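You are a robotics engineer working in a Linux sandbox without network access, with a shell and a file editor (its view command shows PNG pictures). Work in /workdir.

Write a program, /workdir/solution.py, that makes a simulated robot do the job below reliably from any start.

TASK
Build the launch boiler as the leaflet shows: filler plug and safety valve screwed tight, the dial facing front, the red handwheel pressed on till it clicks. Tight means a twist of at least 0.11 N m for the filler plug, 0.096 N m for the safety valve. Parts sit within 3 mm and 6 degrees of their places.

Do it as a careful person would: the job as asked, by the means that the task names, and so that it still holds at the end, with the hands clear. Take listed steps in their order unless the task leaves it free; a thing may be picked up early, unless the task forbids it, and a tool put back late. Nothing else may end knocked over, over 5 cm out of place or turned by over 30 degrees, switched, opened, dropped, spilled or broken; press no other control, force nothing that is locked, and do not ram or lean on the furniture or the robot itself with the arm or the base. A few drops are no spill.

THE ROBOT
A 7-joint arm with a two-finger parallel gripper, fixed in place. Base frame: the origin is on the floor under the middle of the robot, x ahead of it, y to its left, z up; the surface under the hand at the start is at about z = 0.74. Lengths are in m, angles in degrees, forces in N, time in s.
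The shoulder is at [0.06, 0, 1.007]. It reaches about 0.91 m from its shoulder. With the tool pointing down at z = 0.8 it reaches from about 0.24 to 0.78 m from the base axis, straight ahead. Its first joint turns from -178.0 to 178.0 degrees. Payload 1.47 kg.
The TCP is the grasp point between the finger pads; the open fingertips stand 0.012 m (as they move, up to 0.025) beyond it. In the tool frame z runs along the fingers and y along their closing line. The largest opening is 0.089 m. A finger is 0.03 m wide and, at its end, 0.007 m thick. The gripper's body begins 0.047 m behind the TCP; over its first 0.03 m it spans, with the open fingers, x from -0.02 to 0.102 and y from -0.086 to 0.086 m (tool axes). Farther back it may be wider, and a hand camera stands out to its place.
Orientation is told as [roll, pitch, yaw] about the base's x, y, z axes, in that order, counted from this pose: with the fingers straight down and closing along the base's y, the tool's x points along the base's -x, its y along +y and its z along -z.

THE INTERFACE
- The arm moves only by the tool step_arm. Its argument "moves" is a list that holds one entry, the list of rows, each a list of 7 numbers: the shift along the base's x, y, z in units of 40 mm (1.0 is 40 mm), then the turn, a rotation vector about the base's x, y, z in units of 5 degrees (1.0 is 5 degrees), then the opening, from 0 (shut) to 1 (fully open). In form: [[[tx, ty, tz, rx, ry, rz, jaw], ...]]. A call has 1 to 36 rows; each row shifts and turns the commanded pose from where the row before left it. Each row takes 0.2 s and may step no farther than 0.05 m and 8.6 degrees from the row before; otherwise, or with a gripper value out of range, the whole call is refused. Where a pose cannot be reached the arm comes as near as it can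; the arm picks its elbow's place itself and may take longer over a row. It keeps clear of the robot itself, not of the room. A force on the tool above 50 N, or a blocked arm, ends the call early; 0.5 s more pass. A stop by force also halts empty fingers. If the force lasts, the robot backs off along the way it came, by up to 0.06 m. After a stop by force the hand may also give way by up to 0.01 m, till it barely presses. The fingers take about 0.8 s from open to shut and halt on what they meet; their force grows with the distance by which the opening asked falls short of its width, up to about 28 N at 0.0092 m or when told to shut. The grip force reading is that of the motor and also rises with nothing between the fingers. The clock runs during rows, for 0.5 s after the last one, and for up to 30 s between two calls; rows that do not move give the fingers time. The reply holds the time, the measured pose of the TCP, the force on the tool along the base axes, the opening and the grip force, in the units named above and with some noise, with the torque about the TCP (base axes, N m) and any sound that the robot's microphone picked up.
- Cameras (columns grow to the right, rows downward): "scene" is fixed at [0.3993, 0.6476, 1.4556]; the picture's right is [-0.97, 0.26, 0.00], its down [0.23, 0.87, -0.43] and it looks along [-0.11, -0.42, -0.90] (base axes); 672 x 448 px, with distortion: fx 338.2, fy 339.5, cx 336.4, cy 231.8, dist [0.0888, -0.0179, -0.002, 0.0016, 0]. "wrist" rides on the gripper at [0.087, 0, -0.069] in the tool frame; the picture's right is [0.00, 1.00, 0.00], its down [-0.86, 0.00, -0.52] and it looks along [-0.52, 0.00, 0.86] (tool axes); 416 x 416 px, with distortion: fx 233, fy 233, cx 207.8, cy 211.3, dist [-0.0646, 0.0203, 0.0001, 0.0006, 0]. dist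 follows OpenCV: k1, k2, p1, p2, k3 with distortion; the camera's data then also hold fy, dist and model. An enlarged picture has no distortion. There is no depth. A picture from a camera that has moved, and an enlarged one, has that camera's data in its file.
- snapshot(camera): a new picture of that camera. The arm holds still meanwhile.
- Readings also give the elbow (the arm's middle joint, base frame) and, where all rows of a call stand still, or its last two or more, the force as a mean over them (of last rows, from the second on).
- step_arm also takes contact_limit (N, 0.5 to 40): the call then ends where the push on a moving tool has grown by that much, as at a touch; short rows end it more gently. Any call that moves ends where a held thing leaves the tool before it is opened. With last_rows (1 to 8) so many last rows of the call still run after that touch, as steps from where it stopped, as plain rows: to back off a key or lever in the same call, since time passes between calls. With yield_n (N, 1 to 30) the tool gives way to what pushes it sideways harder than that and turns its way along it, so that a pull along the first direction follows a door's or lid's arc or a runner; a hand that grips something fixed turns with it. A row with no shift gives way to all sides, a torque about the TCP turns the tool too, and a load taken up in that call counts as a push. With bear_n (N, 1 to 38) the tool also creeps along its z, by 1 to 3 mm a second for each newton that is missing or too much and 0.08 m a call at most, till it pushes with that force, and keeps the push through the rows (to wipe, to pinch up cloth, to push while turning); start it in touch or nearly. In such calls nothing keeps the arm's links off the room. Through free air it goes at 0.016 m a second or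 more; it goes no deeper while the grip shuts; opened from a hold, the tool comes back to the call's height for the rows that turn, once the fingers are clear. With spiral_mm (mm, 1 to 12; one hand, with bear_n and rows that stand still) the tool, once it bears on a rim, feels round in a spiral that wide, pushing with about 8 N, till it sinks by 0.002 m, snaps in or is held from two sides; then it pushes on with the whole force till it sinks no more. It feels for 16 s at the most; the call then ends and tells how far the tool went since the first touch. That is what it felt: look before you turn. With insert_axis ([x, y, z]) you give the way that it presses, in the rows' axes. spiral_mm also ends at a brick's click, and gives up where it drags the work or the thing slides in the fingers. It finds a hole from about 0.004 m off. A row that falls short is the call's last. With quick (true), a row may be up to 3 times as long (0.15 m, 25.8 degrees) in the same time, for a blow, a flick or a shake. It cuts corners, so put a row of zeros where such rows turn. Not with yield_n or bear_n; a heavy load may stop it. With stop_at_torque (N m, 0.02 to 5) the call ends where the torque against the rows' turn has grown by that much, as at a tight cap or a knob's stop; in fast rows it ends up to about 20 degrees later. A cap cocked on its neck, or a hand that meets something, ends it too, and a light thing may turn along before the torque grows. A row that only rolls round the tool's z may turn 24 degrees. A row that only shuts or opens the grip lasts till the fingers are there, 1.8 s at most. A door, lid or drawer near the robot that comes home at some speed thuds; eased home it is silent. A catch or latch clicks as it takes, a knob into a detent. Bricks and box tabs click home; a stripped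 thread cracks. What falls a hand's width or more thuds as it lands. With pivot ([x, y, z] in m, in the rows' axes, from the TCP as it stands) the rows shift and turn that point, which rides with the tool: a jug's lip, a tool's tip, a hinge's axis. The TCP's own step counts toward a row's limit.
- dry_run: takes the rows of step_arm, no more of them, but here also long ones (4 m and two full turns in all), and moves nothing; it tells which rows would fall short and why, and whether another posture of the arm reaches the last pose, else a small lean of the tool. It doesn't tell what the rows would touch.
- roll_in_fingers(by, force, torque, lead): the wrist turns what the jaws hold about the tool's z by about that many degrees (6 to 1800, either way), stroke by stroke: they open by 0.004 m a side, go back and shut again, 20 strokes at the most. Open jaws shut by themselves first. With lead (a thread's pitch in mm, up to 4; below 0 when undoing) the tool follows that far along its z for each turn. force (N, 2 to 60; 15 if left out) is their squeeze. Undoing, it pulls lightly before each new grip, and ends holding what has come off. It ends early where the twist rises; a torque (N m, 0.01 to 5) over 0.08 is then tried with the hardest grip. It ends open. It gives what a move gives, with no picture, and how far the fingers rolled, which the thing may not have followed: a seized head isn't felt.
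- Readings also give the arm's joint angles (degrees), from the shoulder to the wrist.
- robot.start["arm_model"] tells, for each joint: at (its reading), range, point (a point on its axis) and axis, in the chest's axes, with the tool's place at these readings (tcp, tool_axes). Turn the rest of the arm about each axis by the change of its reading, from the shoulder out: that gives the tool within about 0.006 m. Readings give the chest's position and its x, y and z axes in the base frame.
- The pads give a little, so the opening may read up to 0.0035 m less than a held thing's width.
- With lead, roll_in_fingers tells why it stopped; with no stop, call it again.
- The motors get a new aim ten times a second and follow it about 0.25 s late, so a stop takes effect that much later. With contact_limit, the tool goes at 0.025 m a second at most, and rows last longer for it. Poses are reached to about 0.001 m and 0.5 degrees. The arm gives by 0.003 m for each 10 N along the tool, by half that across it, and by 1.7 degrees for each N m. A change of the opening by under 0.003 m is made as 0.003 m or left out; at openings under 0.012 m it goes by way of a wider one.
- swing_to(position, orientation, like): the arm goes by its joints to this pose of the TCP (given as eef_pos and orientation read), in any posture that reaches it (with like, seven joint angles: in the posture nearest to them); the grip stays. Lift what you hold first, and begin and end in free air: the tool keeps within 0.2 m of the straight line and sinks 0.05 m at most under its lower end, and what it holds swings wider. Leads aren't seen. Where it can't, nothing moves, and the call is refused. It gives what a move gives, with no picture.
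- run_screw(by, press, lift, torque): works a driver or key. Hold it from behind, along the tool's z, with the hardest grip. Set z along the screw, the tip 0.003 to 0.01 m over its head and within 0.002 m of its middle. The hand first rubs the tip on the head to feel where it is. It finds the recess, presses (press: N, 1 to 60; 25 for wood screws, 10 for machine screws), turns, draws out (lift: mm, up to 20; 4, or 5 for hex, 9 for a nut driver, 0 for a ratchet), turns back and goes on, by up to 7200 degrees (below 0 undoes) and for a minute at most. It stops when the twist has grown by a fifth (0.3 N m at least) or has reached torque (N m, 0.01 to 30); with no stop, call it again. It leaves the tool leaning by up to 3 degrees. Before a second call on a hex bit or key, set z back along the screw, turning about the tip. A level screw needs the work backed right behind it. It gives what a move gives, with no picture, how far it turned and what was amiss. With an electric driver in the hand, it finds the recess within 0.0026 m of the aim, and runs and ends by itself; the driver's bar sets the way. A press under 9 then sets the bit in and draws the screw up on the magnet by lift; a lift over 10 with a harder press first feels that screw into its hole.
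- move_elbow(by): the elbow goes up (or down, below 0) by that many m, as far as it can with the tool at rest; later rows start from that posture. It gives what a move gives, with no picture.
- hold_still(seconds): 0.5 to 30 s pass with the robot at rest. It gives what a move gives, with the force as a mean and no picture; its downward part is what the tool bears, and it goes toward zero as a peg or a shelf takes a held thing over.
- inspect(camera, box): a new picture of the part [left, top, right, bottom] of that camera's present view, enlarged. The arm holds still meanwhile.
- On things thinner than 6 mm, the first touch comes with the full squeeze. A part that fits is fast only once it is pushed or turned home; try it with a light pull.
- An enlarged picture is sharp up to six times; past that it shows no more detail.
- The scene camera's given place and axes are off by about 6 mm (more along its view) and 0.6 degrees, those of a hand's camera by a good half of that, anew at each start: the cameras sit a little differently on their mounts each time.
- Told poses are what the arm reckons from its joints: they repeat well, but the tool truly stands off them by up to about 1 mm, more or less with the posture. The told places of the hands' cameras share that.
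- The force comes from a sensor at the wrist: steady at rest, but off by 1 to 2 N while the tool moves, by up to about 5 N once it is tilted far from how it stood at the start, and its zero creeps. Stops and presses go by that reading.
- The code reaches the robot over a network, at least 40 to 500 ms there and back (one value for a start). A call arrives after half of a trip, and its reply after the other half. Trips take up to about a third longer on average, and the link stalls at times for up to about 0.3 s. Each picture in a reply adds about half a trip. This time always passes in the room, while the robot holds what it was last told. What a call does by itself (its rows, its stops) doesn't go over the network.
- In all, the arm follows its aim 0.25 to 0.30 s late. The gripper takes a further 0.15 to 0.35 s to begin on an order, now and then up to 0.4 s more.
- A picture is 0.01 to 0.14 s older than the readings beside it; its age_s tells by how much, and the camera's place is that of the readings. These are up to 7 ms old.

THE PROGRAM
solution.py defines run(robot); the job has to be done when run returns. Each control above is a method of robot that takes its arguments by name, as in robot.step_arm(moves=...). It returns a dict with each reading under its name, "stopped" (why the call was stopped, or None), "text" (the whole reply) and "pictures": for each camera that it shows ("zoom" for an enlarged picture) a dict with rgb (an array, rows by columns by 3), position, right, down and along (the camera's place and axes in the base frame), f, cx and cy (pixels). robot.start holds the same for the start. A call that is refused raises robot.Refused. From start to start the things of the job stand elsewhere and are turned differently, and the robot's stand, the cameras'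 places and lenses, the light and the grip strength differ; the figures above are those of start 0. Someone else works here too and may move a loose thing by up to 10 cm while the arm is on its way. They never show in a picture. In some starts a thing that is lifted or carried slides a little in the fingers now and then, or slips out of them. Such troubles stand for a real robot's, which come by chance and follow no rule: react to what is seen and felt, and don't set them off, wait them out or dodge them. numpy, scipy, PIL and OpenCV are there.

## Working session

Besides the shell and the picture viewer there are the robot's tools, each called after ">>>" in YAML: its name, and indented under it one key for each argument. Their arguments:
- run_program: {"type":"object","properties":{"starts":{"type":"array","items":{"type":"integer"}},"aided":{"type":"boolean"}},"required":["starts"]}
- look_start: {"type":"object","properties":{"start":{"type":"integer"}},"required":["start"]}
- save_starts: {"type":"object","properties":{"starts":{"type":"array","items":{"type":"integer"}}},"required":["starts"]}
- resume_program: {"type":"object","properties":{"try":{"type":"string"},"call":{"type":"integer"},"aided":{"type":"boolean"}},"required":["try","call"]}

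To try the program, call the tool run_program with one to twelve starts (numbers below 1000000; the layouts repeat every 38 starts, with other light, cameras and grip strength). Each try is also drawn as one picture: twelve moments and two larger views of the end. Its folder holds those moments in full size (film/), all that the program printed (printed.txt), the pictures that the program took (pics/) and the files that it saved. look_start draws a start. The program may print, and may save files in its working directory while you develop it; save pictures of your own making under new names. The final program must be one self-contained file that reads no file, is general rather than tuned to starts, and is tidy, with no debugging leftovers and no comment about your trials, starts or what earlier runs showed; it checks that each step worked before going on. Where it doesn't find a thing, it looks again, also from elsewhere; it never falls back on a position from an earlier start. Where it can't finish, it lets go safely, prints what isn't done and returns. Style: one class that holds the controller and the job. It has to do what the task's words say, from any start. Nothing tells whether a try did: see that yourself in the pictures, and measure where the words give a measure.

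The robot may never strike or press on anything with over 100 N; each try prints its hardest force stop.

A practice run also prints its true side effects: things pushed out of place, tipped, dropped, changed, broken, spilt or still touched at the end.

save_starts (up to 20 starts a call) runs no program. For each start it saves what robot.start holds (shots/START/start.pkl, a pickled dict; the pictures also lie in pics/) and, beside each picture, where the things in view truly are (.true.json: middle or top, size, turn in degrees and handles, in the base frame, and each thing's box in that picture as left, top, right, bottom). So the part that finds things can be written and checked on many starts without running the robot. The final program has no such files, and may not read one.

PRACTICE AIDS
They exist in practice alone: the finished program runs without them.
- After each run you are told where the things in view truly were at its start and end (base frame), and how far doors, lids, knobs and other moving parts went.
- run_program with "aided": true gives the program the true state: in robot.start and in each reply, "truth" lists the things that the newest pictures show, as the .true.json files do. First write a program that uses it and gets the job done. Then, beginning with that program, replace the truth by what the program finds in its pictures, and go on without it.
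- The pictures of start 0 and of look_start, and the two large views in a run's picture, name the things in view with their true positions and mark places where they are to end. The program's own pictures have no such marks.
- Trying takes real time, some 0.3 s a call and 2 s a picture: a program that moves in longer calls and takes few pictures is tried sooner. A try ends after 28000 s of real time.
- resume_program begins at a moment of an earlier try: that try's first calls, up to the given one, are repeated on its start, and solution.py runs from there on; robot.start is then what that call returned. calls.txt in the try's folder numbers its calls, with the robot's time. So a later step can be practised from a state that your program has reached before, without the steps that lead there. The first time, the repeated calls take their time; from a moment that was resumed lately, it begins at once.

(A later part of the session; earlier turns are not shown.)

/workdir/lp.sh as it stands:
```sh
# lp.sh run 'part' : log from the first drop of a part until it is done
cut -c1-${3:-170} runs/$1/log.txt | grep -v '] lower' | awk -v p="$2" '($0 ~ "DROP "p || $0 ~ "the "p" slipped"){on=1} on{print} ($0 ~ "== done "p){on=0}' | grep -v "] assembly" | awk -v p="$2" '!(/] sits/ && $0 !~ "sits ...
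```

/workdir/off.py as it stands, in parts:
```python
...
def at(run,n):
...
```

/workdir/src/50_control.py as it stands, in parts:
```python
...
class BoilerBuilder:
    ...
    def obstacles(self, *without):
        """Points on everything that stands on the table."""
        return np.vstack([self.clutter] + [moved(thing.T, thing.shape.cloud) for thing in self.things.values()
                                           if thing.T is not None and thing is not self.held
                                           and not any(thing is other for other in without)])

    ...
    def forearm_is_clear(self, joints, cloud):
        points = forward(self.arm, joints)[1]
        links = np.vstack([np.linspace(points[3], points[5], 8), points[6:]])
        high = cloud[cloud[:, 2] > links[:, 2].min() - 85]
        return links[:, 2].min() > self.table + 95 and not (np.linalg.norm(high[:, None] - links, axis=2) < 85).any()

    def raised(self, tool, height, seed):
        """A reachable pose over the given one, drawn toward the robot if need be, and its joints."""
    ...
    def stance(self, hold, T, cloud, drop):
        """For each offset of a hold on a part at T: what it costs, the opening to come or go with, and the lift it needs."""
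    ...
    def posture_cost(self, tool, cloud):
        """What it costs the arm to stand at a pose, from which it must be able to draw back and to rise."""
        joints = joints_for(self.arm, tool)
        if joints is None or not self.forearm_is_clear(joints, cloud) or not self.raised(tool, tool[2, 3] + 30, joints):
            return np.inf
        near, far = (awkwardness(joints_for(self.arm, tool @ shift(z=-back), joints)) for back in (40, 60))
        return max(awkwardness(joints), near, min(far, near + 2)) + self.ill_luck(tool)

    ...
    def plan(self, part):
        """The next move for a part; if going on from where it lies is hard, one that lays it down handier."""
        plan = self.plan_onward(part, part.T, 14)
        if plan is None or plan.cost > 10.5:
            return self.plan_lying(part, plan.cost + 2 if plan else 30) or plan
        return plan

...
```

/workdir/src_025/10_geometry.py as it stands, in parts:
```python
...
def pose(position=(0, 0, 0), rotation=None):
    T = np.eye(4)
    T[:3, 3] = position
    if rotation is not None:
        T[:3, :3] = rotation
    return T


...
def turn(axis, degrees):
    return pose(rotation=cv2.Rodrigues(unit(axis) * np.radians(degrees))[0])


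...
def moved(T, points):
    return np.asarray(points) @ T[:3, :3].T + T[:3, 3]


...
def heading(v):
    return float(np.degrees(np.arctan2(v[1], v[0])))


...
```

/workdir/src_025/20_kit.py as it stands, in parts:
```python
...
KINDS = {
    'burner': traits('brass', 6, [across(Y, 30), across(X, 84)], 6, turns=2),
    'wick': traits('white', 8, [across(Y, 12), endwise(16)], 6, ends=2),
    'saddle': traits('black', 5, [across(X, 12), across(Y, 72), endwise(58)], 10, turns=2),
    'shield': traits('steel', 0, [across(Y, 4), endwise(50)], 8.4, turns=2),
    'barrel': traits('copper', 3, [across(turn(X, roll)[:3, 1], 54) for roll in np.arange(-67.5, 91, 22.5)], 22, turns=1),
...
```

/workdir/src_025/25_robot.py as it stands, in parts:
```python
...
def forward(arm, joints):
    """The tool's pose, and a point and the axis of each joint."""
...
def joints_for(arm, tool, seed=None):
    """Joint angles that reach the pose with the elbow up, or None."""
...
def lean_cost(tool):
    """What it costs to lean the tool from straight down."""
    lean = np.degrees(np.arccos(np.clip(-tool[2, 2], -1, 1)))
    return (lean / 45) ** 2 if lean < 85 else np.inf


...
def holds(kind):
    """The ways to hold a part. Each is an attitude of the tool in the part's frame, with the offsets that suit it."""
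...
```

```bash
cd /workdir && cut -c1-200 runs/025_start173/log.txt | grep -v '] lower' | grep -v assembly | awk '/done dome/{f=1} /done dial/{f=0} f' | tail -n +91 | grep -v 'STUCK\|in hand'; cat t32.py; sed -n 1,200p src/20_kit.py | grep -n -i -A6 "dial" | head -60
```

```text
the dial did not go in
[1785 3789s p291] located dial (-12.0 -54.5 6.5 | 90.0 -102.5 167.5) s0.68 i0.71 o0.12 moved 0.3
[1785 3789s p291] plan dial via cost 4.2 pitch 90 w30 open 43/43 tip [-0.  3. 29.] lean 0 0
[1789 3824s p292] hover (-11.9 -54.4 6.7 | 89.9 -102.5 167.5) s0.67 last 0.68
[1794 3834s p292] grip w29.5 of 30.0 27.7 [-0.6  0.9  0. ] [-0.1  0.1]
[1800 3858s p292] off by [ 0.09  0.79 -1.37  0.   -0.01  0.  ]
[1828 3910s p296] located dial (333.3 69.0 5.8 | 89.1 -134.4 135.6) s0.65 i0.64 o0.04 moved 15.5
[1828 3910s p296] plan dial final cost 5.5 pitch 75 w30 open 43/43 tip [-5.  -6.2 25. ] lean 36 56
[1832 3927s p297] hover (333.2 68.6 6.0 | 88.9 -134.3 135.7) s0.66 last 0.68
[1836 3936s p297] grip w29.5 of 30.0 28.1 [-0.8  1.   0.4] [-0.   0.3]
the dial did not go in
[1952 4146s p308] off by [-0.86  1.46 -0.97 -0.    0.   -0.  ]
[1955 4148s p309] located dial (339.8 22.3 6.4 | 89.7 147.7 57.7) s0.88 i0.82 o0.01 moved 13.7
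[1955 4148s p309] plan dial final cost 5.6 pitch 22 w30 open 43/43 tip [ 4.5 -6.9 26.1] lean 45 49
[1959 4162s p310] hover (339.3 22.1 6.7 | 89.7 147.5 57.5) s0.89 last 0.92
[1964 4172s p310] grip w30.0 of 30.0 27.7 [-1.4  1.2  0. ] [ 0.2 -0.3]
[1969 4191s p310] off by [-0.2   1.21 -1.17 -0.    0.01 -0.  ]
[1985 4217s p312] seated (-0.6 -0.6 0.1 | 0.3 -0.3 -0.4) [ 0.  -0.2  3.1]
[1995 4238s p314] sits dial s0.92 n231 best 0.92 (0.2 0.0 0.6 | 0.3 1.3 -0.3)
from off import *
import sys
run=sys.argv[1]; ns=[int(a) for a in sys.argv[3:]]; name=sys.argv[2]
S=stream(run); d=S[-1]; K={x['n']:x for x in S if 'picture' in x}
ims=[]
for n in ns:
    v=as_view(K[n],d['lens']); k=K[n]
    items=[(SHAPES[nm.rstrip(' 12')],T) for nm,T in k['things'].items() if T is not None and nm==name and not (k['held'] and k['held'][0]==nm)]
    if k['held'] and k['held'][0]==name: items.append((SHAPES[name.rstrip(' 12')],k['tool']@k['held'][1]))
    im=overlay(v,items,scale=500/max(v.rgb.shape[:2])); cv2.putText(im,str(n),(5,15),0,0.5,(0,255,255),1); ims.append(im)
mont(ims,'v/a.png',3)
56:def dial_model():
57-    case = shift(z=37) @ turn(X, 90)
58-    return model(lathe([(0, -6.1), (14.1, -6.1), (15, -5.2), (15, 5.2), (14.1, 6.1), (13.1, 6.1)], 'brass', case),
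59-                 lathe([(13.1, 6.1), (0, 6.1)], 'white', case, smooth=(0,)),
60-                 lathe([(3, 13.5), (3, 23)], 'brass', smooth=(1,)), hexagon(11.6, 9.6, 13.5, 'brass'),
61-                 block((-4, 4), (-4, 4), (0, 9.6), 'brass'))
62-
--
106:    'dial': dial_model(),
107-    'bend': bend_model(),
108-    'shield': shield_model(),
109-    'wick': model(lathe([(0, 0), (5, 0), (6, 1), (6, 15), (5, 16), (0, 16)], 'white'), grain=2),
110-    'plug': model(lathe([(0, 0), (5.5, 0), (5.5, 7), (9, 7), (9, 10), (11, 10), (11, 22), (0, 22)], 'brass')),
111-    'valve': model(lathe([(0, 0), (4, 0), (4, 7.4)], 'brass'), hexagon(15.2, 7.4, 19.1, 'brass'),
112-                   lathe([(5.9, 19.1), (5.9, 31.7), (3.7, 33.7), (1.4, 33.7)], 'brass'),
--
158:    'dial': traits('brass', 14, [across(Y, 12.2), endwise(52)]
159-                   + [across(turn(Y, a)[:3, 0], 30, 37) for a in (0, 22.5, -22.5, 45, -45)], 9, turns=1),
160-    'wheel': traits('red', 2, [across(Y, 32), endwise(8.8)], 5.5, ends=2),
161-    'separator': traits('brass', 7, [across(Y, 36), endwise(62)], 6.6),
162-    'separator top': traits('black', 6, [across(Y, 16), across(Y, 38), endwise(26)], 7),
163-    'bend': traits('copper', 6, [across(Y, 6), across(X, 46), across(X, 51.55)], 9, turns=2),
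164-    'funnel': traits('black', 6, [across(Y, 22.4)], 14.4),
--
180:    ('dial', 'barrel', shift(-82.5, 0, 27.7)),
181-    ('wheel', 'dome', shift(0, 0, 34.4)),
182-    ('separator', 'bedplate', shift(156.6, 0, 0.4)),
183-    ('separator top', 'separator', shift(0, 0, 55.2)),
184-    ('bend', 'barrel', shift(136.65, 0, 8.3)),
185-    ('funnel', 'barrel', shift(89.6, 0, 30.6)),
186-    ('funnel top', 'funnel', shift(0, 0, 72)),
```

```bash
cd /workdir && cut -c1-200 runs/025_start172/log.txt | grep -v '] lower' | sed -n '128,175p;318,360p'
```

```text
[646 1109s p124] plan plug final cost 1.6 pitch 0 w22 open 35/35 tip [ 0.  0. 11.] lean 1 0
[651 1128s p125] hover (236.5 -22.3 2.5 | 0.5 42.9 45.2) s0.95 last 0.97
[655 1135s p125] grip w21.6 of 22.0 28.4 [ 0.  -0.7  0.1] [-0.2  0.2]
[658 1140s p125] DROP plug (235.4 -24.6 91.0 | 1.3 65.8 164.8)
[659 1141s p125] heard  thud
the plug slipped out of the fingers
[662 1144s p126] assembly [ 0.  -0.2  0.1] yaw -0.01 bedplate [-0. -0. -0.] s0.64 n285 barrel [0.4 0.  0. ] s0.70 n614
[666 1144s p130] sits saddle 1 s0.86 n108 best 0.86 (-0.3 0.1 1.7 | 0.0 0.1 -0.2)
[667 1144s p131] sits saddle 2 s0.78 n93 best 0.78 (0.0 0.0 0.0 | -0.1 0.0 0.0)
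[669 1144s p133] sits shield 2 s0.89 n375 best 0.89 (-0.1 0.0 0.0 | 0.1 -0.2 0.4)
[670 1144s p134] sits barrel s0.68 n614 best 0.68 (0.2 -0.1 -0.3 | -0.6 -0.2 -0.2)
[675 1161s p135] assembly [0.1 0.5 0.3] yaw -0.03 bedplate [ 0.  0. -0.] s0.67 n296 barrel [-0.4 -0.   0. ] s0.71 n552
[683 1165s p140] assembly [-0.3 -0.3 -0.3] yaw -0.01 bedplate [ 0. -0. -0.] s0.63 n363 barrel [0.3 0.1 0. ] s0.69 n572
[709 1200s p147] off by [ 0.83 -0.94 -0.99  0.    0.    0.  ]
[729 1221s p150] found plug (255.3 55.8 10.7 | 90.0 -113.8 -23.8) s0.89 i0.96 o0.03
[737 1245s p153] located plug (254.0 56.7 11.9 | 90.0 -113.5 -23.5) s0.91 i0.87 o0.04 moved 1.9
[737 1245s p153] plan plug final cost 9.3 pitch 82 w22 open 26/35 tip [-7.1 -0.  30.2] lean 8 83
[741 1264s p154] hover (254.7 56.0 12.0 | 89.9 -113.6 -23.3) s0.90 last 0.91
[746 1272s p154] grip w21.9 of 22.0 27.4 [-0.1 -0.7  0. ] [-0.3 -0. ]
[748 1275s p154] travel: no clear way 143.8 [ 37.  34. -16.  98.  13.  42.  -6.] 0
[752 1284s p154] travel: no clear way 212.1 [36. 10. -0. 88. -2. 75. 15.] 0
[756 1291s p154] travel: no clear way 212.7 [36. 10. -0. 88. -2. 75. 15.] 0
[756 1291s p154] DROP plug (122.0 31.1 310.8 | 90.0 -113.6 154.6)
[757 1295s p154] heard  thud
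the plug slipped out of the fingers
[760 1302s p155] assembly [-0.1  0.1  0. ] yaw 0.02 bedplate [-0.  0.  0.] s0.64 n289 barrel [-0.1 -0.   0. ] s0.70 n612
[764 1302s p159] sits saddle 1 s0.85 n108 best 0.86 (-0.2 0.0 5.2 | -0.5 0.1 -0.2)
[765 1302s p160] sits saddle 2 s0.78 n98 best 0.78 (0.1 0.2 -0.1 | -0.2 0.3 0.1)
[767 1302s p162] sits shield 2 s0.87 n375 best 0.87 (-0.0 -0.0 0.1 | 0.1 -0.1 0.2)
[768 1302s p163] sits barrel s0.69 n613 best 0.69 (0.2 -0.0 -0.2 | -0.6 -0.2 -0.2)
[773 1318s p164] assembly [-0.1  0.4  0.2] yaw -0.04 bedplate [-0.  0. -0.] s0.69 n303 barrel [-0.2 -0.   0. ] s0.73 n554
[781 1321s p169] assembly [ 0.1 -0.2 -0.4] yaw -0.01 bedplate [ 0. -0. -0.] s0.64 n368 barrel [0.1 0.1 0. ] s0.70 n574
[822 1369s p179] found plug (237.9 -98.6 -10.0 | 20.7 93.1 42.9) s0.64 i0.52 o0.09
[830 1394s p182] located plug (239.4 -92.9 33.7 | 176.9 17.8 128.6) s0.45 i0.59 o0.06 moved 22.7
[830 1394s p182] plan plug via cost 5.2 pitch 142 w22 open 35/35 tip [ 4.2  0.  22. ] lean 35 52
[835 1418s p183] hover (239.4 -92.9 33.7 | 176.8 13.0 128.6) s0.41 last 0.33
the plug is no longer there
[837 1426s p183] off by [ 0.91 -0.61  1.15  0.   -0.    0.  ]
[852 1443s p186] found plug (238.8 -88.1 -11.2 | 17.8 -105.0 44.2) s0.57 i0.54 o0.11
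[860 1465s p189] located plug (237.0 -86.7 -10.2 | 18.8 -86.2 44.7) s0.67 i0.51 o0.11 moved 1.6
[860 1465s p189] plan plug final cost 4.7 pitch 15 w22 open 35/35 tip [-0.7 -0.  16. ] lean 9 15
[864 1478s p190] hover (237.1 -87.0 -10.1 | 18.4 -87.0 44.7) s0.57 last 0.48
[872 1491s p190] grip w16.0 of 22.0 18.5 [-1.  -0.9  5.2] [-0.2 -0.1]
the fingers missed the plug
[883 1514s p193] located plug (236.3 -86.6 -9.8 | 19.0 -80.9 62.6) s0.67 i0.50 o0.11 moved 1.9
there is no grip for the plug
[893 1565s p196] located plug (234.0 -93.5 23.9 | 148.3 11.4 165.9) s0.63 i0.56 o0.14 moved 14.4
[893 1565s p196] plan plug via cost 4.9 pitch 135 w22 open 35/35 tip [ 4.   0.  21.1] lean 16 45
[1606 3266s p324] == done wheel cpu 717 rss 329
[1615 3282s p327] located separator (-289.7 65.7 0.4 | 0.1 -88.8 42.8) s0.93 i0.84 o0.03 moved 1.8
[1615 3282s p327] plan separator final cost 0.9 pitch 0 w36 open 49/49 tip [ 0.  0. 31.] lean 0 0
[1619 3294s p328] hover (-289.3 65.5 0.6 | 0.2 -101.8 42.9) s0.94 last 0.95
[1625 3304s p328] grip w36.0 of 36.0 28.0 [ 0.  -1.5  0. ] [-0.2  0.1]
[1629 3310s p328] DROP separator (-32.4 27.6 138.2 | 0.1 84.2 -92.0)
the separator slipped out of the fingers
[1633 3318s p329] assembly [-0.6 -0.9 -0.3] yaw 0.02 bedplate [-0. -0. -0.] s0.61 n292 barrel [0.5 0.  0. ] s0.67 n500
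[1637 3318s p333] sits saddle 1 s0.83 n107 best 0.83 (-0.2 0.1 1.6 | -0.8 -0.1 -0.1)
[1638 3318s p334] sits saddle 2 s0.79 n90 best 0.79 (0.1 0.2 0.4 | -0.5 -0.2 0.1)
[1640 3318s p336] sits shield 2 s0.88 n375 best 0.88 (-0.2 -0.1 0.2 | 0.2 -0.2 0.1)
[1641 3318s p337] sits barrel s0.64 n506 best 0.64 (0.2 -0.1 -0.2 | -0.6 -0.2 -0.0)
[1642 3318s p338] sits valve s0.85 n155 best 0.85 (0.1 0.1 0.4 | 0.3 0.3 3.6)
[1643 3318s p339] sits dome s0.88 n67 best 0.88 (0.0 -0.1 1.8 | 1.1 0.9 -0.7)
[1644 3318s p340] sits dial s0.82 n160 best 0.82 (-0.0 -0.0 -0.3 | 0.1 0.2 0.8)
[1645 3318s p341] sits wheel s0.92 n270 best 0.92 (0.3 -0.1 1.9 | -0.0 -1.0 5.0)
[1648 3335s p341] off by [ 1.21  1.79 -0.11 -0.    0.   -0.  ]
[1652 3337s p342] assembly [ 0.   0.4 -0.2] yaw -0.03 bedplate [ 0. -0. -0.] s0.69 n298 barrel [-0.4  0.   0. ] s0.67 n412
[1660 3340s p347] assembly [ 0.3 -0.4 -0.4] yaw -0.06 bedplate [ 0. -0. -0.] s0.61 n365 barrel [0.3 0.1 0. ] s0.64 n482
[1703 3392s p357] found separator (3.6 111.2 18.3 | 78.7 -82.3 21.4) s0.72 i0.82 o0.05
[1703 3392s p357] found plug (-2.8 107.1 5.0 | 9.6 -88.9 44.1) s0.69 i0.97 o0.56
[1711 3418s p360] located separator (10.7 50.2 32.4 | 103.1 97.2 -0.5) s0.94 i0.90 o0.01 moved 1.5
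[1711 3418s p360] plan separator via cost 6.9 pitch 90 w36 open 49/49 tip [-12.   0.  25.] lean 13 68
[1714 3433s p360] off by [-0.29  0.77  1.54  0.   -0.    0.  ]
[1716 3435s p361] hover (11.4 50.3 32.5 | 103.3 97.0 -0.7) s0.90 last 0.90
[1721 3443s p361] grip w35.5 of 36.0 28.4 [ 0.2 -0.6 -0.1] [0.2 0.3]
[1726 3454s p362] in hand s0.93 (-0.1 0.1 0.5 | 0.0 -0.1 0.0)
[1753 3496s p365] located separator (-251.4 -152.6 0.5 | 0.1 -168.4 45.2) s0.93 i0.85 o0.10 moved 12.3
[1753 3496s p365] plan separator final cost 0.9 pitch 0 w36 open 49/49 tip [ 0.  0. 31.] lean 0 0
[1758 3513s p366] hover (-251.2 -152.7 0.4 | 0.4 -153.5 45.2) s0.91 last 0.92
[1764 3522s p366] grip w35.5 of 36.0 28.1 [ 0.1 -0.6 -0.5] [-0.1  0.1]
[1769 3536s p366] off by [-0.91  0.2  -1.55 -0.    0.   -0.  ]
[1772 3538s p367] in hand s0.94 (-0.1 0.1 -0.4 | 0.0 0.1 0.0)
[1773 3538s p368] assembly [-0.1  1.2  0.2] yaw -0.02 bedplate [-0.  0.  0.] s0.80 n244 barrel [-0.1  0.   0. ] s0.58 n12
[1783 3552s p368] seated (-0.3 -0.1 0.7 | -0.0 0.3 -0.3) [-0.3  0.   3.5]
[1791 3562s p369] assembly [ 0.1 -0.3  0.3] yaw -0.02 bedplate [ 0. -0. -0.] s0.61 n318 barrel [0.2 0.  0. ] s0.72 n272
[1792 3562s p370] sits separator s0.85 n262 best 0.85 (0.2 0.2 0.2 | -0.0 0.1 3.1)
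[1792 3562s p370] == done separator cpu 748 rss 329
[1795 3567s p371] gone separator top s0.09 i0.05 o0.02
[1889 3661s p389] gone plug s0.07 i0.01 o0.01
[1889 3661s p389] found plug (413.0 156.8 -1.6 | 87.6 108.3 19.6) s0.57 i0.76 o0.00
the separator top was not found
[1963 3745s p404] found separator top (-24.8 41.8 21.6 | 84.0 -90.7 7.0) s0.52 i0.37 o0.24
```

```bash
cd /workdir && python t32.py 025_start173 dial 212 213 214 215 216 296
```

```text
(no output)
```

View /workdir/v/a.png

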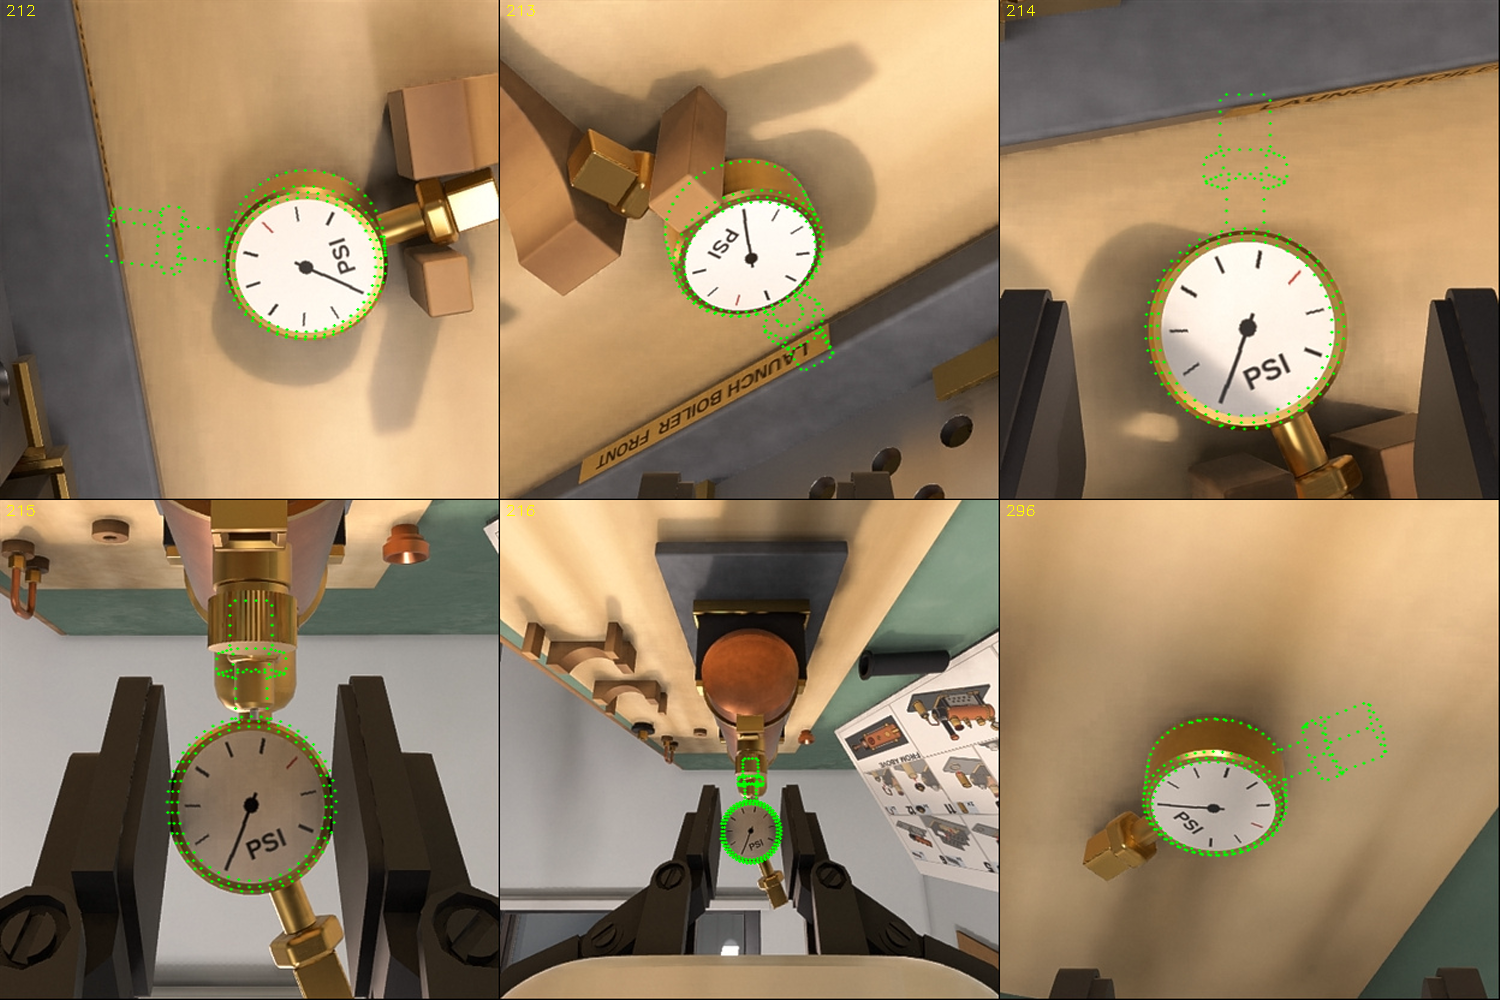

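```bash
cd /workdir && cat off.py; sh lp.sh 025_start170 separator 170 | head -30; cat src/25_robot.py
```

```text
from dv import *
exec(compile(open('src/50_control.py').read()+open('dev/keep.py').read(),'src/50_control.py','exec'))
class Fake: calls=0; truth=None
def blank(d):
    b=BoilerBuilder.__new__(BoilerBuilder); b.arm=arm_model(d['start']); b.things={}; b.held=None; b.clutter=np.zeros((0,3)); b.table=d['table']
    b.lens=d['lens']; b.mount=d['mount']; b.robot=Fake(); b.reply={'time':0}; b.width=b.opening=OPEN
    b.say=lambda *a: print(*a); b.dead_ends=[]
    return b
def at(run,n):
    S=stream(run); d=S[-1]; b=blank(d); k=next(k for k in S if k.get('n')==n)
    done=[c for c in S[:[id(x) for x in S].index(id(k))] if 'checkpoint' in c]
    for name,T in k['things'].items():
        t=b.add(name,name.rstrip(' 12'),T)
        if name in [c['checkpoint'] for c in done]: t.host=HOSTS[name]
    b.wood=next(c for c in S if 'checkpoint' in c)['state']['wood']
    b.tool=b.aim=k['tool']; b.width=b.opening=k['width']; b.joints=joints_for(b.arm,b.tool)
    if k['held']: b.held=b.things[k['held'][0]]; b.held.grip=k['held'][1]
    b.S={x['n']:x for x in S if 'picture' in x}; b.view=lambda n: as_view(b.S[n],d['lens'])
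    return b
def builder(s):
    d=stream('013_start%d'%s)[-1]; det=pickle.load(open('det_%d.pkl'%s,'rb')); b=blank(d)
    B=det['B']; b.add('board','board',B); b.add('bedplate','bedplate',d['things']['bedplate']); b.add('leaflet','leaflet',det['L']); b.add('racks','racks',B)
    for name,_,_ in STEPS: b.add(name,name.rstrip(' 12'),B@RACKED[name] if name in RACKED else None)
    for k,T in det['F']: next(t for t in b.things.values() if t.kind==k and t.T is None).T=T
    return b
def swept(run):
    "builder and survey views of a run"
    S=stream(run); d=S[-1]; b=blank(d); ks=[k for k in S if 'picture' in k and k['tag']=='sweep'][:12]
    for name in ('board','bedplate'): b.add(name,name,ks[0]['things'][name])
    vs=[as_view(k,d['lens']) for k in ks]; b.wide=vs[1::2]; vs=vs[::2]
    b.wood=wood_tone(vs,b.things['board'].T); b.add('leaflet','leaflet',d['things']['leaflet']); b.add('racks','racks',b.things['board'].T)
    for name,_,_ in STEPS: b.add(name,name.rstrip(' 12'),b.things['board'].T@RACKED[name] if name in RACKED else None)
    b.tool=ks[-1]['tool']
    return b,b.steady(vs)
[1101 2210s p222] DROP separator (-175.0 54.4 98.2 | 0.1 50.9 -79.5)
the separator slipped out of the fingers
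[1156 2271s p250] found separator (-197.7 54.5 24.3 | 90.7 -175.9 95.1) s0.70 i0.83 o0.03
[1164 2293s p253] located separator (-198.1 53.7 24.2 | 90.6 -175.6 95.2) s0.94 i0.97 o0.04 moved 1.0
[1164 2293s p253] plan separator final cost 5.0 pitch 75 w36 open 49/49 tip [-6.2  0.  38.7] lean 22 75
[1168 2308s p254] hover (-197.9 54.0 24.6 | 90.4 -175.7 94.9) s0.91 last 0.89
[1172 2316s p254] grip w35.6 of 36.0 22.2 [ 0.5  1.2 -0.3] [0.3 0.3]
[1175 2321s p254] DROP separator (-198.1 52.5 96.9 | 91.0 -175.7 -89.4)
the separator slipped out of the fingers
[1219 2384s p280] off by [-0.68  1.65 -0.78 -0.   -0.   -0.  ]
[1229 2390s p282] found separator (-280.4 188.6 7.8 | 91.4 -0.8 88.2) s0.64 i0.83 o0.00
[1237 2409s p285] located separator (-219.4 186.7 5.8 | 90.0 177.8 87.9) s0.90 i0.89 o0.00 moved 1.6
there is no grip for the separator
[1248 2463s p288] located separator (-219.4 186.6 5.8 | 90.0 177.8 87.8) s0.93 i0.90 o0.00 moved 0.1
there is no grip for the separator
[1257 2515s p291] located separator (-219.4 186.7 5.7 | 90.0 177.9 87.9) s0.90 i0.90 o0.00 moved 0.2
there is no grip for the separator
[1260 2555s p291] off by [ 1.48 -0.74  0.39  0.01  0.    0.  ]
[1267 2567s p294] located separator (-219.3 186.4 5.6 | 90.3 177.6 87.9) s0.94 i0.91 o0.00 moved 0.3
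there is no grip for the separator
[1275 2615s p297] located separator (-219.4 186.4 5.7 | 90.2 177.8 88.0) s0.92 i0.79 o0.00 moved 0.2
there is no grip for the separator
[1283 2662s p300] located separator (-219.6 186.4 5.6 | 90.1 177.8 87.9) s0.94 i0.89 o0.00 moved 0.2
there is no grip for the separator
[1292 2710s p303] located separator (-219.1 186.6 5.5 | 90.1 177.9 87.9) s0.93 i0.90 o0.00 moved 0.5
there is no grip for the separator
[1302 2764s p306] located separator (-219.5 186.5 5.7 | 90.0 177.9 87.9) s0.90 i0.90 o0.00 moved 0.5
there is no grip for the separator
[1311 2813s p309] located separator (-219.1 186.5 5.7 | 90.2 177.9 88.1) s0.91 i0.78 o0.00 moved 0.4
there is no grip for the separator
# ------------------------------------------------------------------ hand and arm

OPEN = 88.9
TOOL_DOWN = pose(rotation=np.diag([-1.0, 1.0, -1.0]))


def tip_reach(width):
    """How far the fingertips stand beyond the TCP; they swing on links."""
    return np.sqrt(55 ** 2 - (width / 2 - 9) ** 2) - 29.8


def finger_boxes(width):
    """One finger's pad, plate and rib, as (x, y, z) ranges in the tool's frame."""
    y, z = width / 2, tip_reach(width)
    return [((-14.5, 14.5), (y, y + 2), (z - 39.2, z - 2.1)), ((-15.7, 15.7), (y + 2, y + 6.9), (z - 41, z)),
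            ((-7.7, 7.7), (y + 6.9, y + 13.8), (z - 38, z - 11))]


def hand_boxes(width):
    """The half of the hand that lies at positive y, from the finger to the wrist."""
    y, z = width / 2, tip_reach(width)
    return np.array(finger_boxes(width) + [
        ((-16, 16), (y + 1, y + 19), (z - 56, z - 36)), ((-16, 16), (min(y, 12), y + 19), (-60, z - 50)),
        ((-16, 16), (0, y + 42), (-100, z - 54)), ((-24, 24), (0, 55), (-77, -47)), ((-39, 39), (0, 60), (-150, -77)),
        ((-52, 52), (0, 66), (-290, -150)), ((66, 118), (0, 19), (-112, -57)), ((30, 80), (0, 9), (-135, -75)),
        ((-58, -30), (0, 28), (-118, -76))])


@lru_cache(64)
def hand_model(width, boxes=8):
    return model(*[block(x, np.multiply(y, s), z, 'black', spacing=1.8 if boxes <= 3 else 30)
                   for x, y, z in hand_boxes(width)[:boxes] for s in (1, -1)], grain=1000)


def hand_gaps(tool, width, cloud, offsets=np.zeros((1, 3)), boxes=slice(None), most=15.0):
    """The least distance between the points and the hand, for each offset along its x and z; below zero if inside it."""
    p = np.float32(tool[:3, :3].T @ cloud.T - (tool[:3, 3] @ tool[:3, :3])[:, None])
    p[1] = abs(p[1])
    ranges, offsets = np.float32(hand_boxes(width)[boxes]), np.float32(offsets)
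    wide = ranges + np.c_[offsets.min(0) - most, offsets.max(0) + most]
    p = p[:, ((p > wide[..., :1].min(0)) & (p < wide[..., 1:].max(0))).all(0)]
    gaps = np.full(len(offsets), most)
    for box, bounds in zip(ranges, wide):
        near = p[:, ((p > bounds[:, :1]) & (p < bounds[:, 1:])).all(0)] - box.mean(1, keepdims=True)
        if near.size:
            half = (box[:, 1] - box[:, 0]) / 2
            x, z = (abs(near[k] - offsets[:, k, None]) - half[k] for k in (0, 2))
            gaps = np.minimum(gaps, np.maximum(np.maximum(x, z, out=x), abs(near[1]) - half[1], out=x).min(1))
    return gaps


@lru_cache(64)
def hand_corners(width):
    corners = np.array([np.meshgrid(*box) for box in hand_boxes(width)]).reshape(-1, 3, 8).transpose(0, 2, 1).reshape(-1, 3)
    return np.vstack([corners, corners * (1, -1, 1)])


def arm_model(start):
    told = start['arm_model']
    chest = pose(np.array(start['chest position']) * 1000, np.array(start['chest axes']).T)
    limits = np.array(told['range'], float) + (4, -4)
    limits[3] = 26, 166
    tool = pose(np.array(told['tcp']) * 1000, Rotation.from_matrix(np.array(told['tool_axes']).T).as_matrix())
    return SimpleNamespace(at=np.array(told['at']), limits=limits, points=moved(chest, np.array(told['point']) * 1000),
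                           axes=unit(np.array(told['axis']) @ chest[:3, :3].T), tool=chest @ tool)


def forward(arm, joints):
    """The tool's pose, and a point and the axis of each joint."""
    R, t = np.eye(3), np.zeros(3)
    points, axes = np.empty((7, 3)), np.empty((7, 3))
    for k, vector in enumerate(arm.axes * np.radians(joints - arm.at)[:, None]):
        points[k], axes[k] = R @ arm.points[k] + t, R @ arm.axes[k]
        R = R @ cv2.Rodrigues(vector)[0]
        t = points[k] - R @ arm.points[k]
    return pose(t, R) @ arm.tool, points, axes


def joints_for(arm, tool, seed=None):
    """Joint angles that reach the pose with the elbow up, or None."""
    if seed is None:
        wrist = tool[:3, 3] - 250 * tool[:3, 2] - arm.points[0]
        joints = np.array([heading(wrist), 10, 0, 110, 0, 60, 0.0])
        rest = forward(arm, joints)[0][:3, :3].T @ tool[:3, :3]
        joints[6] = heading((rest[0, 0] + rest[1, 1], rest[1, 0] - rest[0, 1]))
    else:
        joints = np.array(seed, float)
    ease = np.array([1, 1, 0.4, 1, 1, 1, 1])
    for _ in range(30):
        now, points, axes = forward(arm, joints)
        error = np.r_[tool[:3, 3] - now[:3, 3], 300 * cv2.Rodrigues(tool[:3, :3] @ now[:3, :3].T)[0].ravel()]
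        if np.linalg.norm(error) < 0.3:
            if seed is None:
                joints[6] = (joints[6] + 180) % 360 - 180
            return joints if arm.limits[6, 0] < joints[6] < arm.limits[6, 1] else None
        J = np.vstack([np.cross(axes, now[:3, 3] - points).T, 300 * axes.T]) * ease
        step = ease * (J.T @ np.linalg.solve(J @ J.T + 30 * np.eye(6), error))
        joints += np.degrees(step) * min(1, 0.5 / abs(step).max())
        joints[:6] = np.clip(joints[:6], *arm.limits[:6].T)
    return None


def awkwardness(joints):
    """How near a posture comes to the limits of the wrist and elbow, and to the wrist's dead point."""
    if joints is None:
        return np.inf
    return (max(0, abs(joints[6]) - 130) / 20 + max(0, 45 - joints[3]) / 20 + max(0, joints[3] - 152) / 10
            + max(0, 25 - joints[5]) / 12 + max(0, abs(joints[4]) - 60) / 30)


def lean_cost(tool):
    """What it costs to lean the tool from straight down."""
    lean = np.degrees(np.arccos(np.clip(-tool[2, 2], -1, 1)))
    return (lean / 45) ** 2 if lean < 85 else np.inf


def between(a, b, step=12.0, step_degrees=4.0):
    """Poses on the straight way from a to b, with b but without a."""
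    way, vector = b[:3, 3] - a[:3, 3], cv2.Rodrigues(b[:3, :3] @ a[:3, :3].T)[0].ravel()
    count = max(1, int(np.ceil(max(np.linalg.norm(way) / step, np.degrees(np.linalg.norm(vector)) / step_degrees))))
    return [pose(a[:3, 3] + way * s, cv2.Rodrigues(vector * s)[0] @ a[:3, :3]) for s in np.arange(1, count + 1) / count]


def poses_on(way):
    """Poses on a way of straight legs, without its first."""
    return [T for a, b in zip(way, way[1:]) for T in between(a, b)]


def land_points(kind, axis, width, level):
    """Points midway between two pads that close on a part along the axis at the given width, where they touch it."""
    shape = SHAPES[kind]
    ends = np.stack([shape.faces, np.roll(shape.faces, 1, 1)], 2).reshape(-1, 2, 3)
    points = [np.linspace(a, b, int(2 * np.linalg.norm(b - a)) + 1) for a, b in ends[(abs(ends @ axis - level) < 0.03).all(1)]]
    points.append(shape.skin[(abs(shape.skin @ axis - level) < 0.03) & (shape.skin_normals @ axis > 0.999)])
    points = (np.vstack(points) - axis * width / 2) * (Z if KINDS[kind].round and axis is not Z else 1)
    return np.unique(np.round(2 * points) / 2, axis=0)


@lru_cache(None)
def holds(kind):
    """The ways to hold a part. Each is an attitude of the tool in the part's frame, with the offsets that suit it."""
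    shape, found = SHAPES[kind], []
    heft = 1.0 if kind == 'barrel' else 0.25
    for place in KINDS[kind].lands:
        axis, width = place.axis, place.width
        land, tip = land_points(kind, axis, width, place.level), tip_reach(width)
        middle = shape.middle + axis * ((land[0] - shape.middle) @ axis)
        pitches = np.arange(-172.5, 181, 7.5)
        if KINDS[kind].round:
            pitches = [0] if axis is Z else pitches[pitches >= 0]
        for pitch in pitches:
            frame = pose(middle) @ turn(axis, pitch) @ swing(Y, axis) @ TOOL_DOWN
            p, own = moved(inverse(frame), land), moved(inverse(frame), shape.cloud)
            xs = np.arange(-30, 31, 3.0) if shape.reach > 25 else np.arange(-20, 21, 2.0)
            offsets = np.array([(x, 0, z - tip) for x in xs for z in p[:, 2].min() + np.r_[4:16:1.0, 16:38:3.0]])
            across, behind = abs(p[:, 0] - offsets[:, :1]), tip + offsets[:, 2:] - p[:, 2]
            touch = np.float32((across < 13.5) & (behind > 3) & (behind < 38))
            count = np.maximum(touch.sum(1, keepdims=True), 1)
            centre = touch @ p / count
            span = np.sqrt(12 * np.maximum(touch @ p ** 2 / count - centre ** 2, 1e-6).sum(1))
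            good = (span > 2.4) & (hand_gaps(frame, width, shape.cloud, offsets, slice(3, None), 4.0) > 2.5)
            for point in own[abs(own[:, 1]) > width / 2 + 0.4]:
                good &= (abs(point[0] - offsets[:, 0]) > 16) | (abs(tip + offsets[:, 2] - point[2] - 20.5) > 21)
            depth = np.maximum(tip + offsets[:, 2] - centre[:, 2], 3)
            costs = (3 + heft * np.linalg.norm(centre, axis=1)) / span + abs(centre[:, 0] - offsets[:, 0]) / 60 + 1 / (depth - 2.3)
            if good.any():
                found += [SimpleNamespace(frame=frame @ side, axis=axis, width=width, pitch=pitch, costs=costs[good],
                                          offsets=moved(side, offsets[good]), centres=moved(side, centre[good]))
                          for side in (turn(Z, 0), turn(Z, 180))]
    return found
```

```bash
cd /workdir && cat > t60.py <<'E'
from off import *
import time
b=at('025_start170',288); p=b.things['separator']
print(moved(p.T,p.shape.middle), p.T[:3,2], b.table)
cloud=b.obstacles(p)
T=p.T@turn(Z,heading(p.T[2,:2]))
best=[]
for hold in holds('separator'):
  for spin in KINDS['separator'].turns:
    st=T@spin
    lc=lean_cost(st@hold.frame)
    if lc>5: continue
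    costs,op,lift=b.stance(hold,st,cloud,0)
    if not np.isfinite(costs).any(): continue
    k=(costs+hold.costs).argmin()
    tool=st@hold.frame@pose(hold.offsets[k])
    j=joints_for(b.arm,tool)
    best.append((b.posture_cost(tool,cloud), hold.width,hold.pitch, round(lc,2), tool[:3,2].round(2), None if j is None else j.round(), j is not None and b.forearm_is_clear(j,cloud), j is not None and b.raised(tool,tool[2,3]+30,j) is not None))
best.sort(key=lambda x:(x[0], x[5] is None))
for x in best[:25]: print(x)
print(len(best))
t=time.time(); print(b.plan(p), time.time()-t)
E
python t60.py
```

```text
[293.5  812.23 757.44] [-0.68  0.74 -0.  ] 739.7825513934201
(np.float64(0.23446144467358856), 62, 0, np.float64(1.0), array([ 0.52,  0.48, -0.71]), array([ 81.,  77.,  -7.,  40., -39.,  31.,  67.]), True, True)
(np.float64(0.26211940032368164), 62, 0, np.float64(1.0), array([ 0.52,  0.48, -0.71]), array([  80.,   76.,   -7.,   40.,  -38.,   33., -115.]), True, True)
(np.float64(0.7155315298541819), 62, 0, np.float64(1.78), array([ 0.64,  0.59, -0.5 ]), array([ 84.,  77., -15.,  46., -68.,  25., 100.]), True, True)
(inf, 36, np.float64(105.0), np.float64(0.54), array([ 0.18,  0.52, -0.84]), array([ 75.,  76.,  -1.,  40.,  -3.,  31., -59.]), False, True)
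(inf, 36, np.float64(105.0), np.float64(0.54), array([ 0.18,  0.52, -0.84]), array([ 75.,  77.,  -1.,  40.,  -3.,  31., 121.]), False, True)
(inf, 36, np.float64(112.5), np.float64(0.67), array([ 0.08,  0.59, -0.8 ]), array([ 73.,  72.,   2.,  50.,  10.,  22., -74.]), False, True)
(inf, 36, np.float64(112.5), np.float64(0.67), array([ 0.08,  0.59, -0.8 ]), array([ 73.,  72.,   2.,  50.,  10.,  22., 106.]), False, True)
(inf, 36, np.float64(120.0), np.float64(0.85), array([-0.02,  0.66, -0.75]), array([ 70.,  71.,   7.,  54.,  25.,  19., -93.]), False, True)
(inf, 36, np.float64(120.0), np.float64(0.85), array([-0.02,  0.66, -0.75]), array([70., 71.,  7., 54., 25., 19., 87.]), False, True)
(inf, 36, np.float64(127.5), np.float64(1.07), array([-0.12,  0.72, -0.69]), array([  67.,   72.,   11.,   52.,   40.,   20., -110.]), False, True)
(inf, 36, np.float64(127.5), np.float64(1.07), array([-0.12,  0.72, -0.69]), array([67., 72., 11., 52., 40., 20., 70.]), False, True)
(inf, 36, np.float64(135.0), np.float64(1.35), array([-0.22,  0.76, -0.61]), array([  65.,   73.,   13.,   50.,   54.,   25., -125.]), False, True)
(inf, 36, np.float64(142.5), np.float64(1.67), array([-0.31,  0.79, -0.53]), array([  63.,   75.,   12.,   47.,   65.,   32., -135.]), False, True)
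(inf, 36, np.float64(150.0), np.float64(2.04), array([-0.4 ,  0.81, -0.43]), array([  61.,   79.,   11.,   43.,   72.,   41., -142.]), False, True)
(inf, 62, 0, np.float64(2.78), array([ 0.71,  0.65, -0.26]), array([  87.,   76.,  -15.,   50., -100.,   33.,  130.]), np.False_, True)
(inf, 36, np.float64(30.0), np.float64(2.05), array([ 0.77, -0.47, -0.43]), None, False, False)
(inf, 36, np.float64(37.5), np.float64(1.67), array([ 0.76, -0.38, -0.53]), None, False, False)
(inf, 36, np.float64(45.0), np.float64(1.35), array([ 0.74, -0.28, -0.61]), None, False, False)
(inf, 36, np.float64(52.5), np.float64(1.07), array([ 0.7 , -0.18, -0.69]), None, False, False)
(inf, 36, np.float64(52.5), np.float64(1.07), array([ 0.7 , -0.18, -0.69]), None, False, False)
(inf, 36, np.float64(60.0), np.float64(0.85), array([ 0.66, -0.08, -0.75]), None, False, False)
(inf, 36, np.float64(60.0), np.float64(0.85), array([ 0.66, -0.08, -0.75]), None, False, False)
(inf, 36, np.float64(67.5), np.float64(0.67), array([ 0.6 ,  0.03, -0.8 ]), None, False, False)
(inf, 36, np.float64(67.5), np.float64(0.67), array([ 0.6 ,  0.03, -0.8 ]), None, False, False)
(inf, 36, np.float64(75.0), np.float64(0.55), array([ 0.53,  0.14, -0.84]), None, False, False)
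38
None 3.1385037899017334
```

```bash
cd /workdir && cat >> t60.py <<'E'
for j in ([ 75.,  76.,  -1.,  40.,  -3.,  31., -59.],[70., 71.,  7., 54., 25., 19., 87.],[ 81.,  77.,  -7.,  40., -39.,  31.,  67.]):
    pts=forward(b.arm,np.array(j))[1]
    links=np.vstack([np.linspace(pts[3],pts[5],8),pts[6:]])
    d=np.linalg.norm(cloud[:,None]-links,axis=2)
    print(links.round(), d.min(0).round(), cloud[d.min(1).argmin()].round())
print([ (n,t.T[:3,3].round()) for n,t in b.things.items() if t.T is not None])
E
python t60.py | tail -32 | cut -c1-900
```

```text
(inf, 36, np.float64(67.5), np.float64(0.67), array([ 0.6 ,  0.03, -0.8 ]), None, False, False)
(inf, 36, np.float64(75.0), np.float64(0.55), array([ 0.53,  0.14, -0.84]), None, False, False)
38
None 3.4632909297943115
[[ 138.  287. 1027.]
 [ 151.  334. 1016.]
 [ 164.  381. 1004.]
 [ 177.  428.  993.]
 [ 190.  475.  981.]
 [ 203.  522.  970.]
 [ 216.  569.  958.]
 [ 229.  616.  947.]
 [ 260.  729.  907.]] [274. 246. 226. 182. 138. 100.  75.  77. 154.] [268. 563. 904.]
[[ 155.  278. 1053.]
 [ 167.  323. 1035.]
 [ 179.  368. 1016.]
 [ 191.  413.  997.]
 [ 203.  458.  978.]
 [ 215.  503.  959.]
 [ 227.  548.  941.]
 [ 239.  593.  922.]
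 [ 287.  700.  884.]] [298. 265. 231. 188. 140.  95.  57.  44. 124.] [264. 566. 899.]
[[ 113.  292. 1022.]
 [ 123.  340. 1010.]
 [ 134.  388.  998.]
 [ 144.  435.  986.]
 [ 154.  483.  974.]
 [ 165.  530.  961.]
 [ 175.  578.  949.]
 [ 185.  625.  937.]
 [ 202.  739.  891.]] [273. 245. 224. 194. 155. 122. 103. 106. 137.] [265. 565. 900.]
[('board', array([337., 502., 752.])), ('bedplate', array([336., 502., 763.])), ('leaflet', array([418., 698., 743.])), ('racks', array([337., 502., 752.])), ('burner', array([336., 502., 764.])), ('wick 1', array([319., 519., 782.])), ('wick 2', array([353., 486., 782.])), ('saddle 1', array([380., 458., 764.])), ('saddle 2', array([292., 546., 764.])), ('shield 1', array([358., 524., 764.])), ('shield 2', array([314., 480., 764.])), ('barrel', array([336., 502., 827.])), ('plug', array([306., 532., 857.])), ('valve', array([339., 500., 856.])), ('dome', array([369., 469., 857.])), ('dial', array([277., 560., 855.])), ('wheel', array([369., 469., 892.])), ('separator', array([314., 789., 757.])), ('separator top', array([523., 358., 752.])), ('bend', array([427., 174., 754.])), ('funnel', array([563., 413., 752.])), ('funnel top', array([584., 324., 752.]))]
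```

```bash
cd /workdir && sed -n 122,199p src/20_kit.py; cat ed.py; cat t54.py | head -40
```

```text
                           lathe([(8, 13), (8, 25.3), (7.4, 26), (4.8, 26), (3.5, 24.5), (3.5, 17), (0, 17)], 'brass', smooth=(0,))),
    'funnel': model(lathe([(9.2, 1.3), (10.5, 0), (14.8, 0), (14.8, 3.3), (11.2, 3.3), (11.2, 80), (10.4, 80), (9.2, 78.7),
                           (9.2, 1.3)], 'black', smooth=(8,))),
    'funnel top': model(lathe([(7.2, 0), (8.2, 0), (8.9, 0.7), (8.9, 7.3), (11.6, 7.3), (11.6, 9.6), (15, 13), (15, 21),
                               (12.9, 21), (7.2, 12), (7.2, 0)], 'copper', smooth=(10,))),
}


def across(axis, width, height=0.0):
    """Two places on a part that the fingers can close on: along the axis, about a point at this height on the part's z."""
    return SimpleNamespace(axis=axis, width=width, level=height * axis[2] + width / 2)


def endwise(length):
    return across(Z, length, length / 2)


def traits(paint, rivals, lands, entry, turns=24, ends=1):
    """What the job needs to know of a kind of part.

    rivals: how many patches of its paint are tried as its place; lands: where it can be held; entry: how deep it goes
    into its place; turns, ends: in how many turns about z, and with how many ends up, it fits."""
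    flips = (np.eye(4), turn(X, 180))[:ends]
    return SimpleNamespace(paint=paint, rivals=rivals, lands=lands, entry=entry, round=turns > 2,
                           turns=[turn(Z, 360 * k / turns) for k in range(turns)], flips=flips)


KINDS = {
    'burner': traits('brass', 6, [across(Y, 30), across(X, 84)], 6, turns=2),
    'wick': traits('white', 8, [across(Y, 12), endwise(16)], 6, ends=2),
    'saddle': traits('black', 5, [across(X, 12), across(Y, 72), endwise(58)], 10, turns=2),
    'shield': traits('steel', 0, [across(Y, 4), endwise(50)], 8.4, turns=2),
    'barrel': traits('copper', 3, [across(turn(X, roll)[:3, 1], 54) for roll in np.arange(-67.5, 91, 22.5)], 22, turns=1),
    'plug': traits('brass', 16, [across(Y, 22), endwise(22)], 3.8),
    'valve': traits('brass', 18, [across(Y, 15.2), across(X, 17.55), across(Y, 11.8), across(X, 11.8)], 3.8, turns=6),
    'dome': traits('brass', 12, [across(Y, 30)], 12.3),
    'dial': traits('brass', 14, [across(Y, 12.2), endwise(52)]
                   + [across(turn(Y, a)[:3, 0], 30, 37) for a in (0, 22.5, -22.5, 45, -45)], 9, turns=1),
    'wheel': traits('red', 2, [across(Y, 32), endwise(8.8)], 5.5, ends=2),
    'separator': traits('brass', 7, [across(Y, 36), endwise(62)], 6.6),
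    'separator top': traits('black', 6, [across(Y, 16), across(Y, 38), endwise(26)], 7),
    'bend': traits('copper', 6, [across(Y, 6), across(X, 46), across(X, 51.55)], 9, turns=2),
    'funnel': traits('black', 6, [across(Y, 22.4)], 14.4),
    'funnel top': traits('copper', 5, [across(Y, 30), endwise(21)], 7.3),
}
# The leaflet's steps in their order: each part, what it sits on, and where.
STEPS = [
    ('burner', 'bedplate', shift(0, 0, 0.2)),
    ('wick 1', 'burner', shift(-24, 0, 18.2)),
    ('wick 2', 'burner', shift(24, 0, 18.2)),
    ('saddle 1', 'bedplate', shift(62.2, 0, 0.3)),
    ('saddle 2', 'bedplate', shift(-62.2, 0, 0.3)),
    ('shield 1', 'bedplate', shift(0, 31.1, 0.3)),
    ('shield 2', 'bedplate', shift(0, -31.1, 0.3)),
    ('barrel', 'bedplate', shift(0, 0, 63.7)),
    ('plug', 'barrel', shift(-42.7, 0, 29.4)),
    ('valve', 'barrel', shift(3.5, 0, 29.3)),
    ('dome', 'barrel', shift(46.5, 0, 30.2)),
    ('dial', 'barrel', shift(-82.5, 0, 27.7)),
    ('wheel', 'dome', shift(0, 0, 34.4)),
    ('separator', 'bedplate', shift(156.6, 0, 0.4)),
    ('separator top', 'separator', shift(0, 0, 55.2)),
    ('bend', 'barrel', shift(136.65, 0, 8.3)),
    ('funnel', 'barrel', shift(89.6, 0, 30.6)),
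    ('funnel top', 'funnel', shift(0, 0, 72)),
]
HOSTS = {name: host for name, host, _ in STEPS}
SEATS = {name: seat for name, _, seat in STEPS}
# How far (mm along x, y, z; degrees about them) a built part may be from where it is thought to be.
PLAY = {'bedplate': (1e-3,) * 6, 'barrel': (1.5, 0.2, 0.1, 0.1, 0.02, 0.1), 'burner': (0.5, 0.5, 0.02, 0.02, 0.02, 0.5)}
SNUG = (0.2, 0.2, 0.02, 0.1, 0.1, 0.1)
# How far a part stands over its place until it is screwed or pressed home, and the twists (N m) that count as tight.
PROUD = {'plug': 2.9, 'valve': 3.2, 'wheel': 2.0}
TWISTS = {'plug': 0.11, 'valve': 0.096}
# The parts that start in holders of their own, and where those are on the board.
RACKED = {'saddle 1': shift(-158, 40), 'saddle 2': shift(-216.5, 40), 'shield 1': shift(-243.2, -51.5),
          'shield 2': shift(-243.2, -103), 'barrel': shift(31, -146, 33.2), 'bend': shift(297.3, -167, 2)}
LOOSE = [name.rstrip(' 12') for name, _, _ in STEPS if name not in RACKED]
def sub(f,a,b):
    import glob; f=glob.glob('/workdir/src/%s*'%f)[0] if f[0].isdigit() else f
    s=open(f).read(); assert s.count(a)==1,(f,a,s.count(a)); open(f,'w').write(s.replace(a,b))
from off import *
import os
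res=[]
for run in sorted(r for r in os.listdir('runs') if r.startswith(('024','025'))):
    S=stream(run); K=[x for x in S if 'picture' in x]; last={}; d=S[-1]
    for k in K:
        th=k['things']
        if 'racks' not in th: continue
        b=blank(d)
        for name,T in th.items(): b.add(name,name.rstrip(' 12'),T)
        name=k['tag']
        T=th.get(name)
        if T is None or k['held'] or (name in last and np.allclose(last[name],T,atol=0.5)): continue
        last[name]=T; sh=SHAPES[name.rstrip(' 12')]
        ov=[(max(overlap(sh,T,t.shape,t.T),overlap(t.shape,t.T,sh,T)),t.name) for t in b.things.values() if t.T is not None and t.name not in (name,'board') and np.linalg.norm(moved(t.T,t.shape.middle)-moved(T,sh.middle))<t.shape.reach+sh.reach]
        g=b.ground_gap(moved(T,sh.cloud),-3)
        o=max(ov,default=(0,''))
        if o[0]>0.08 or g<-3.5: print(run[4:],k['n'],name,b.where(T),'%.2f %s'%o,'g%.1f'%g)
```

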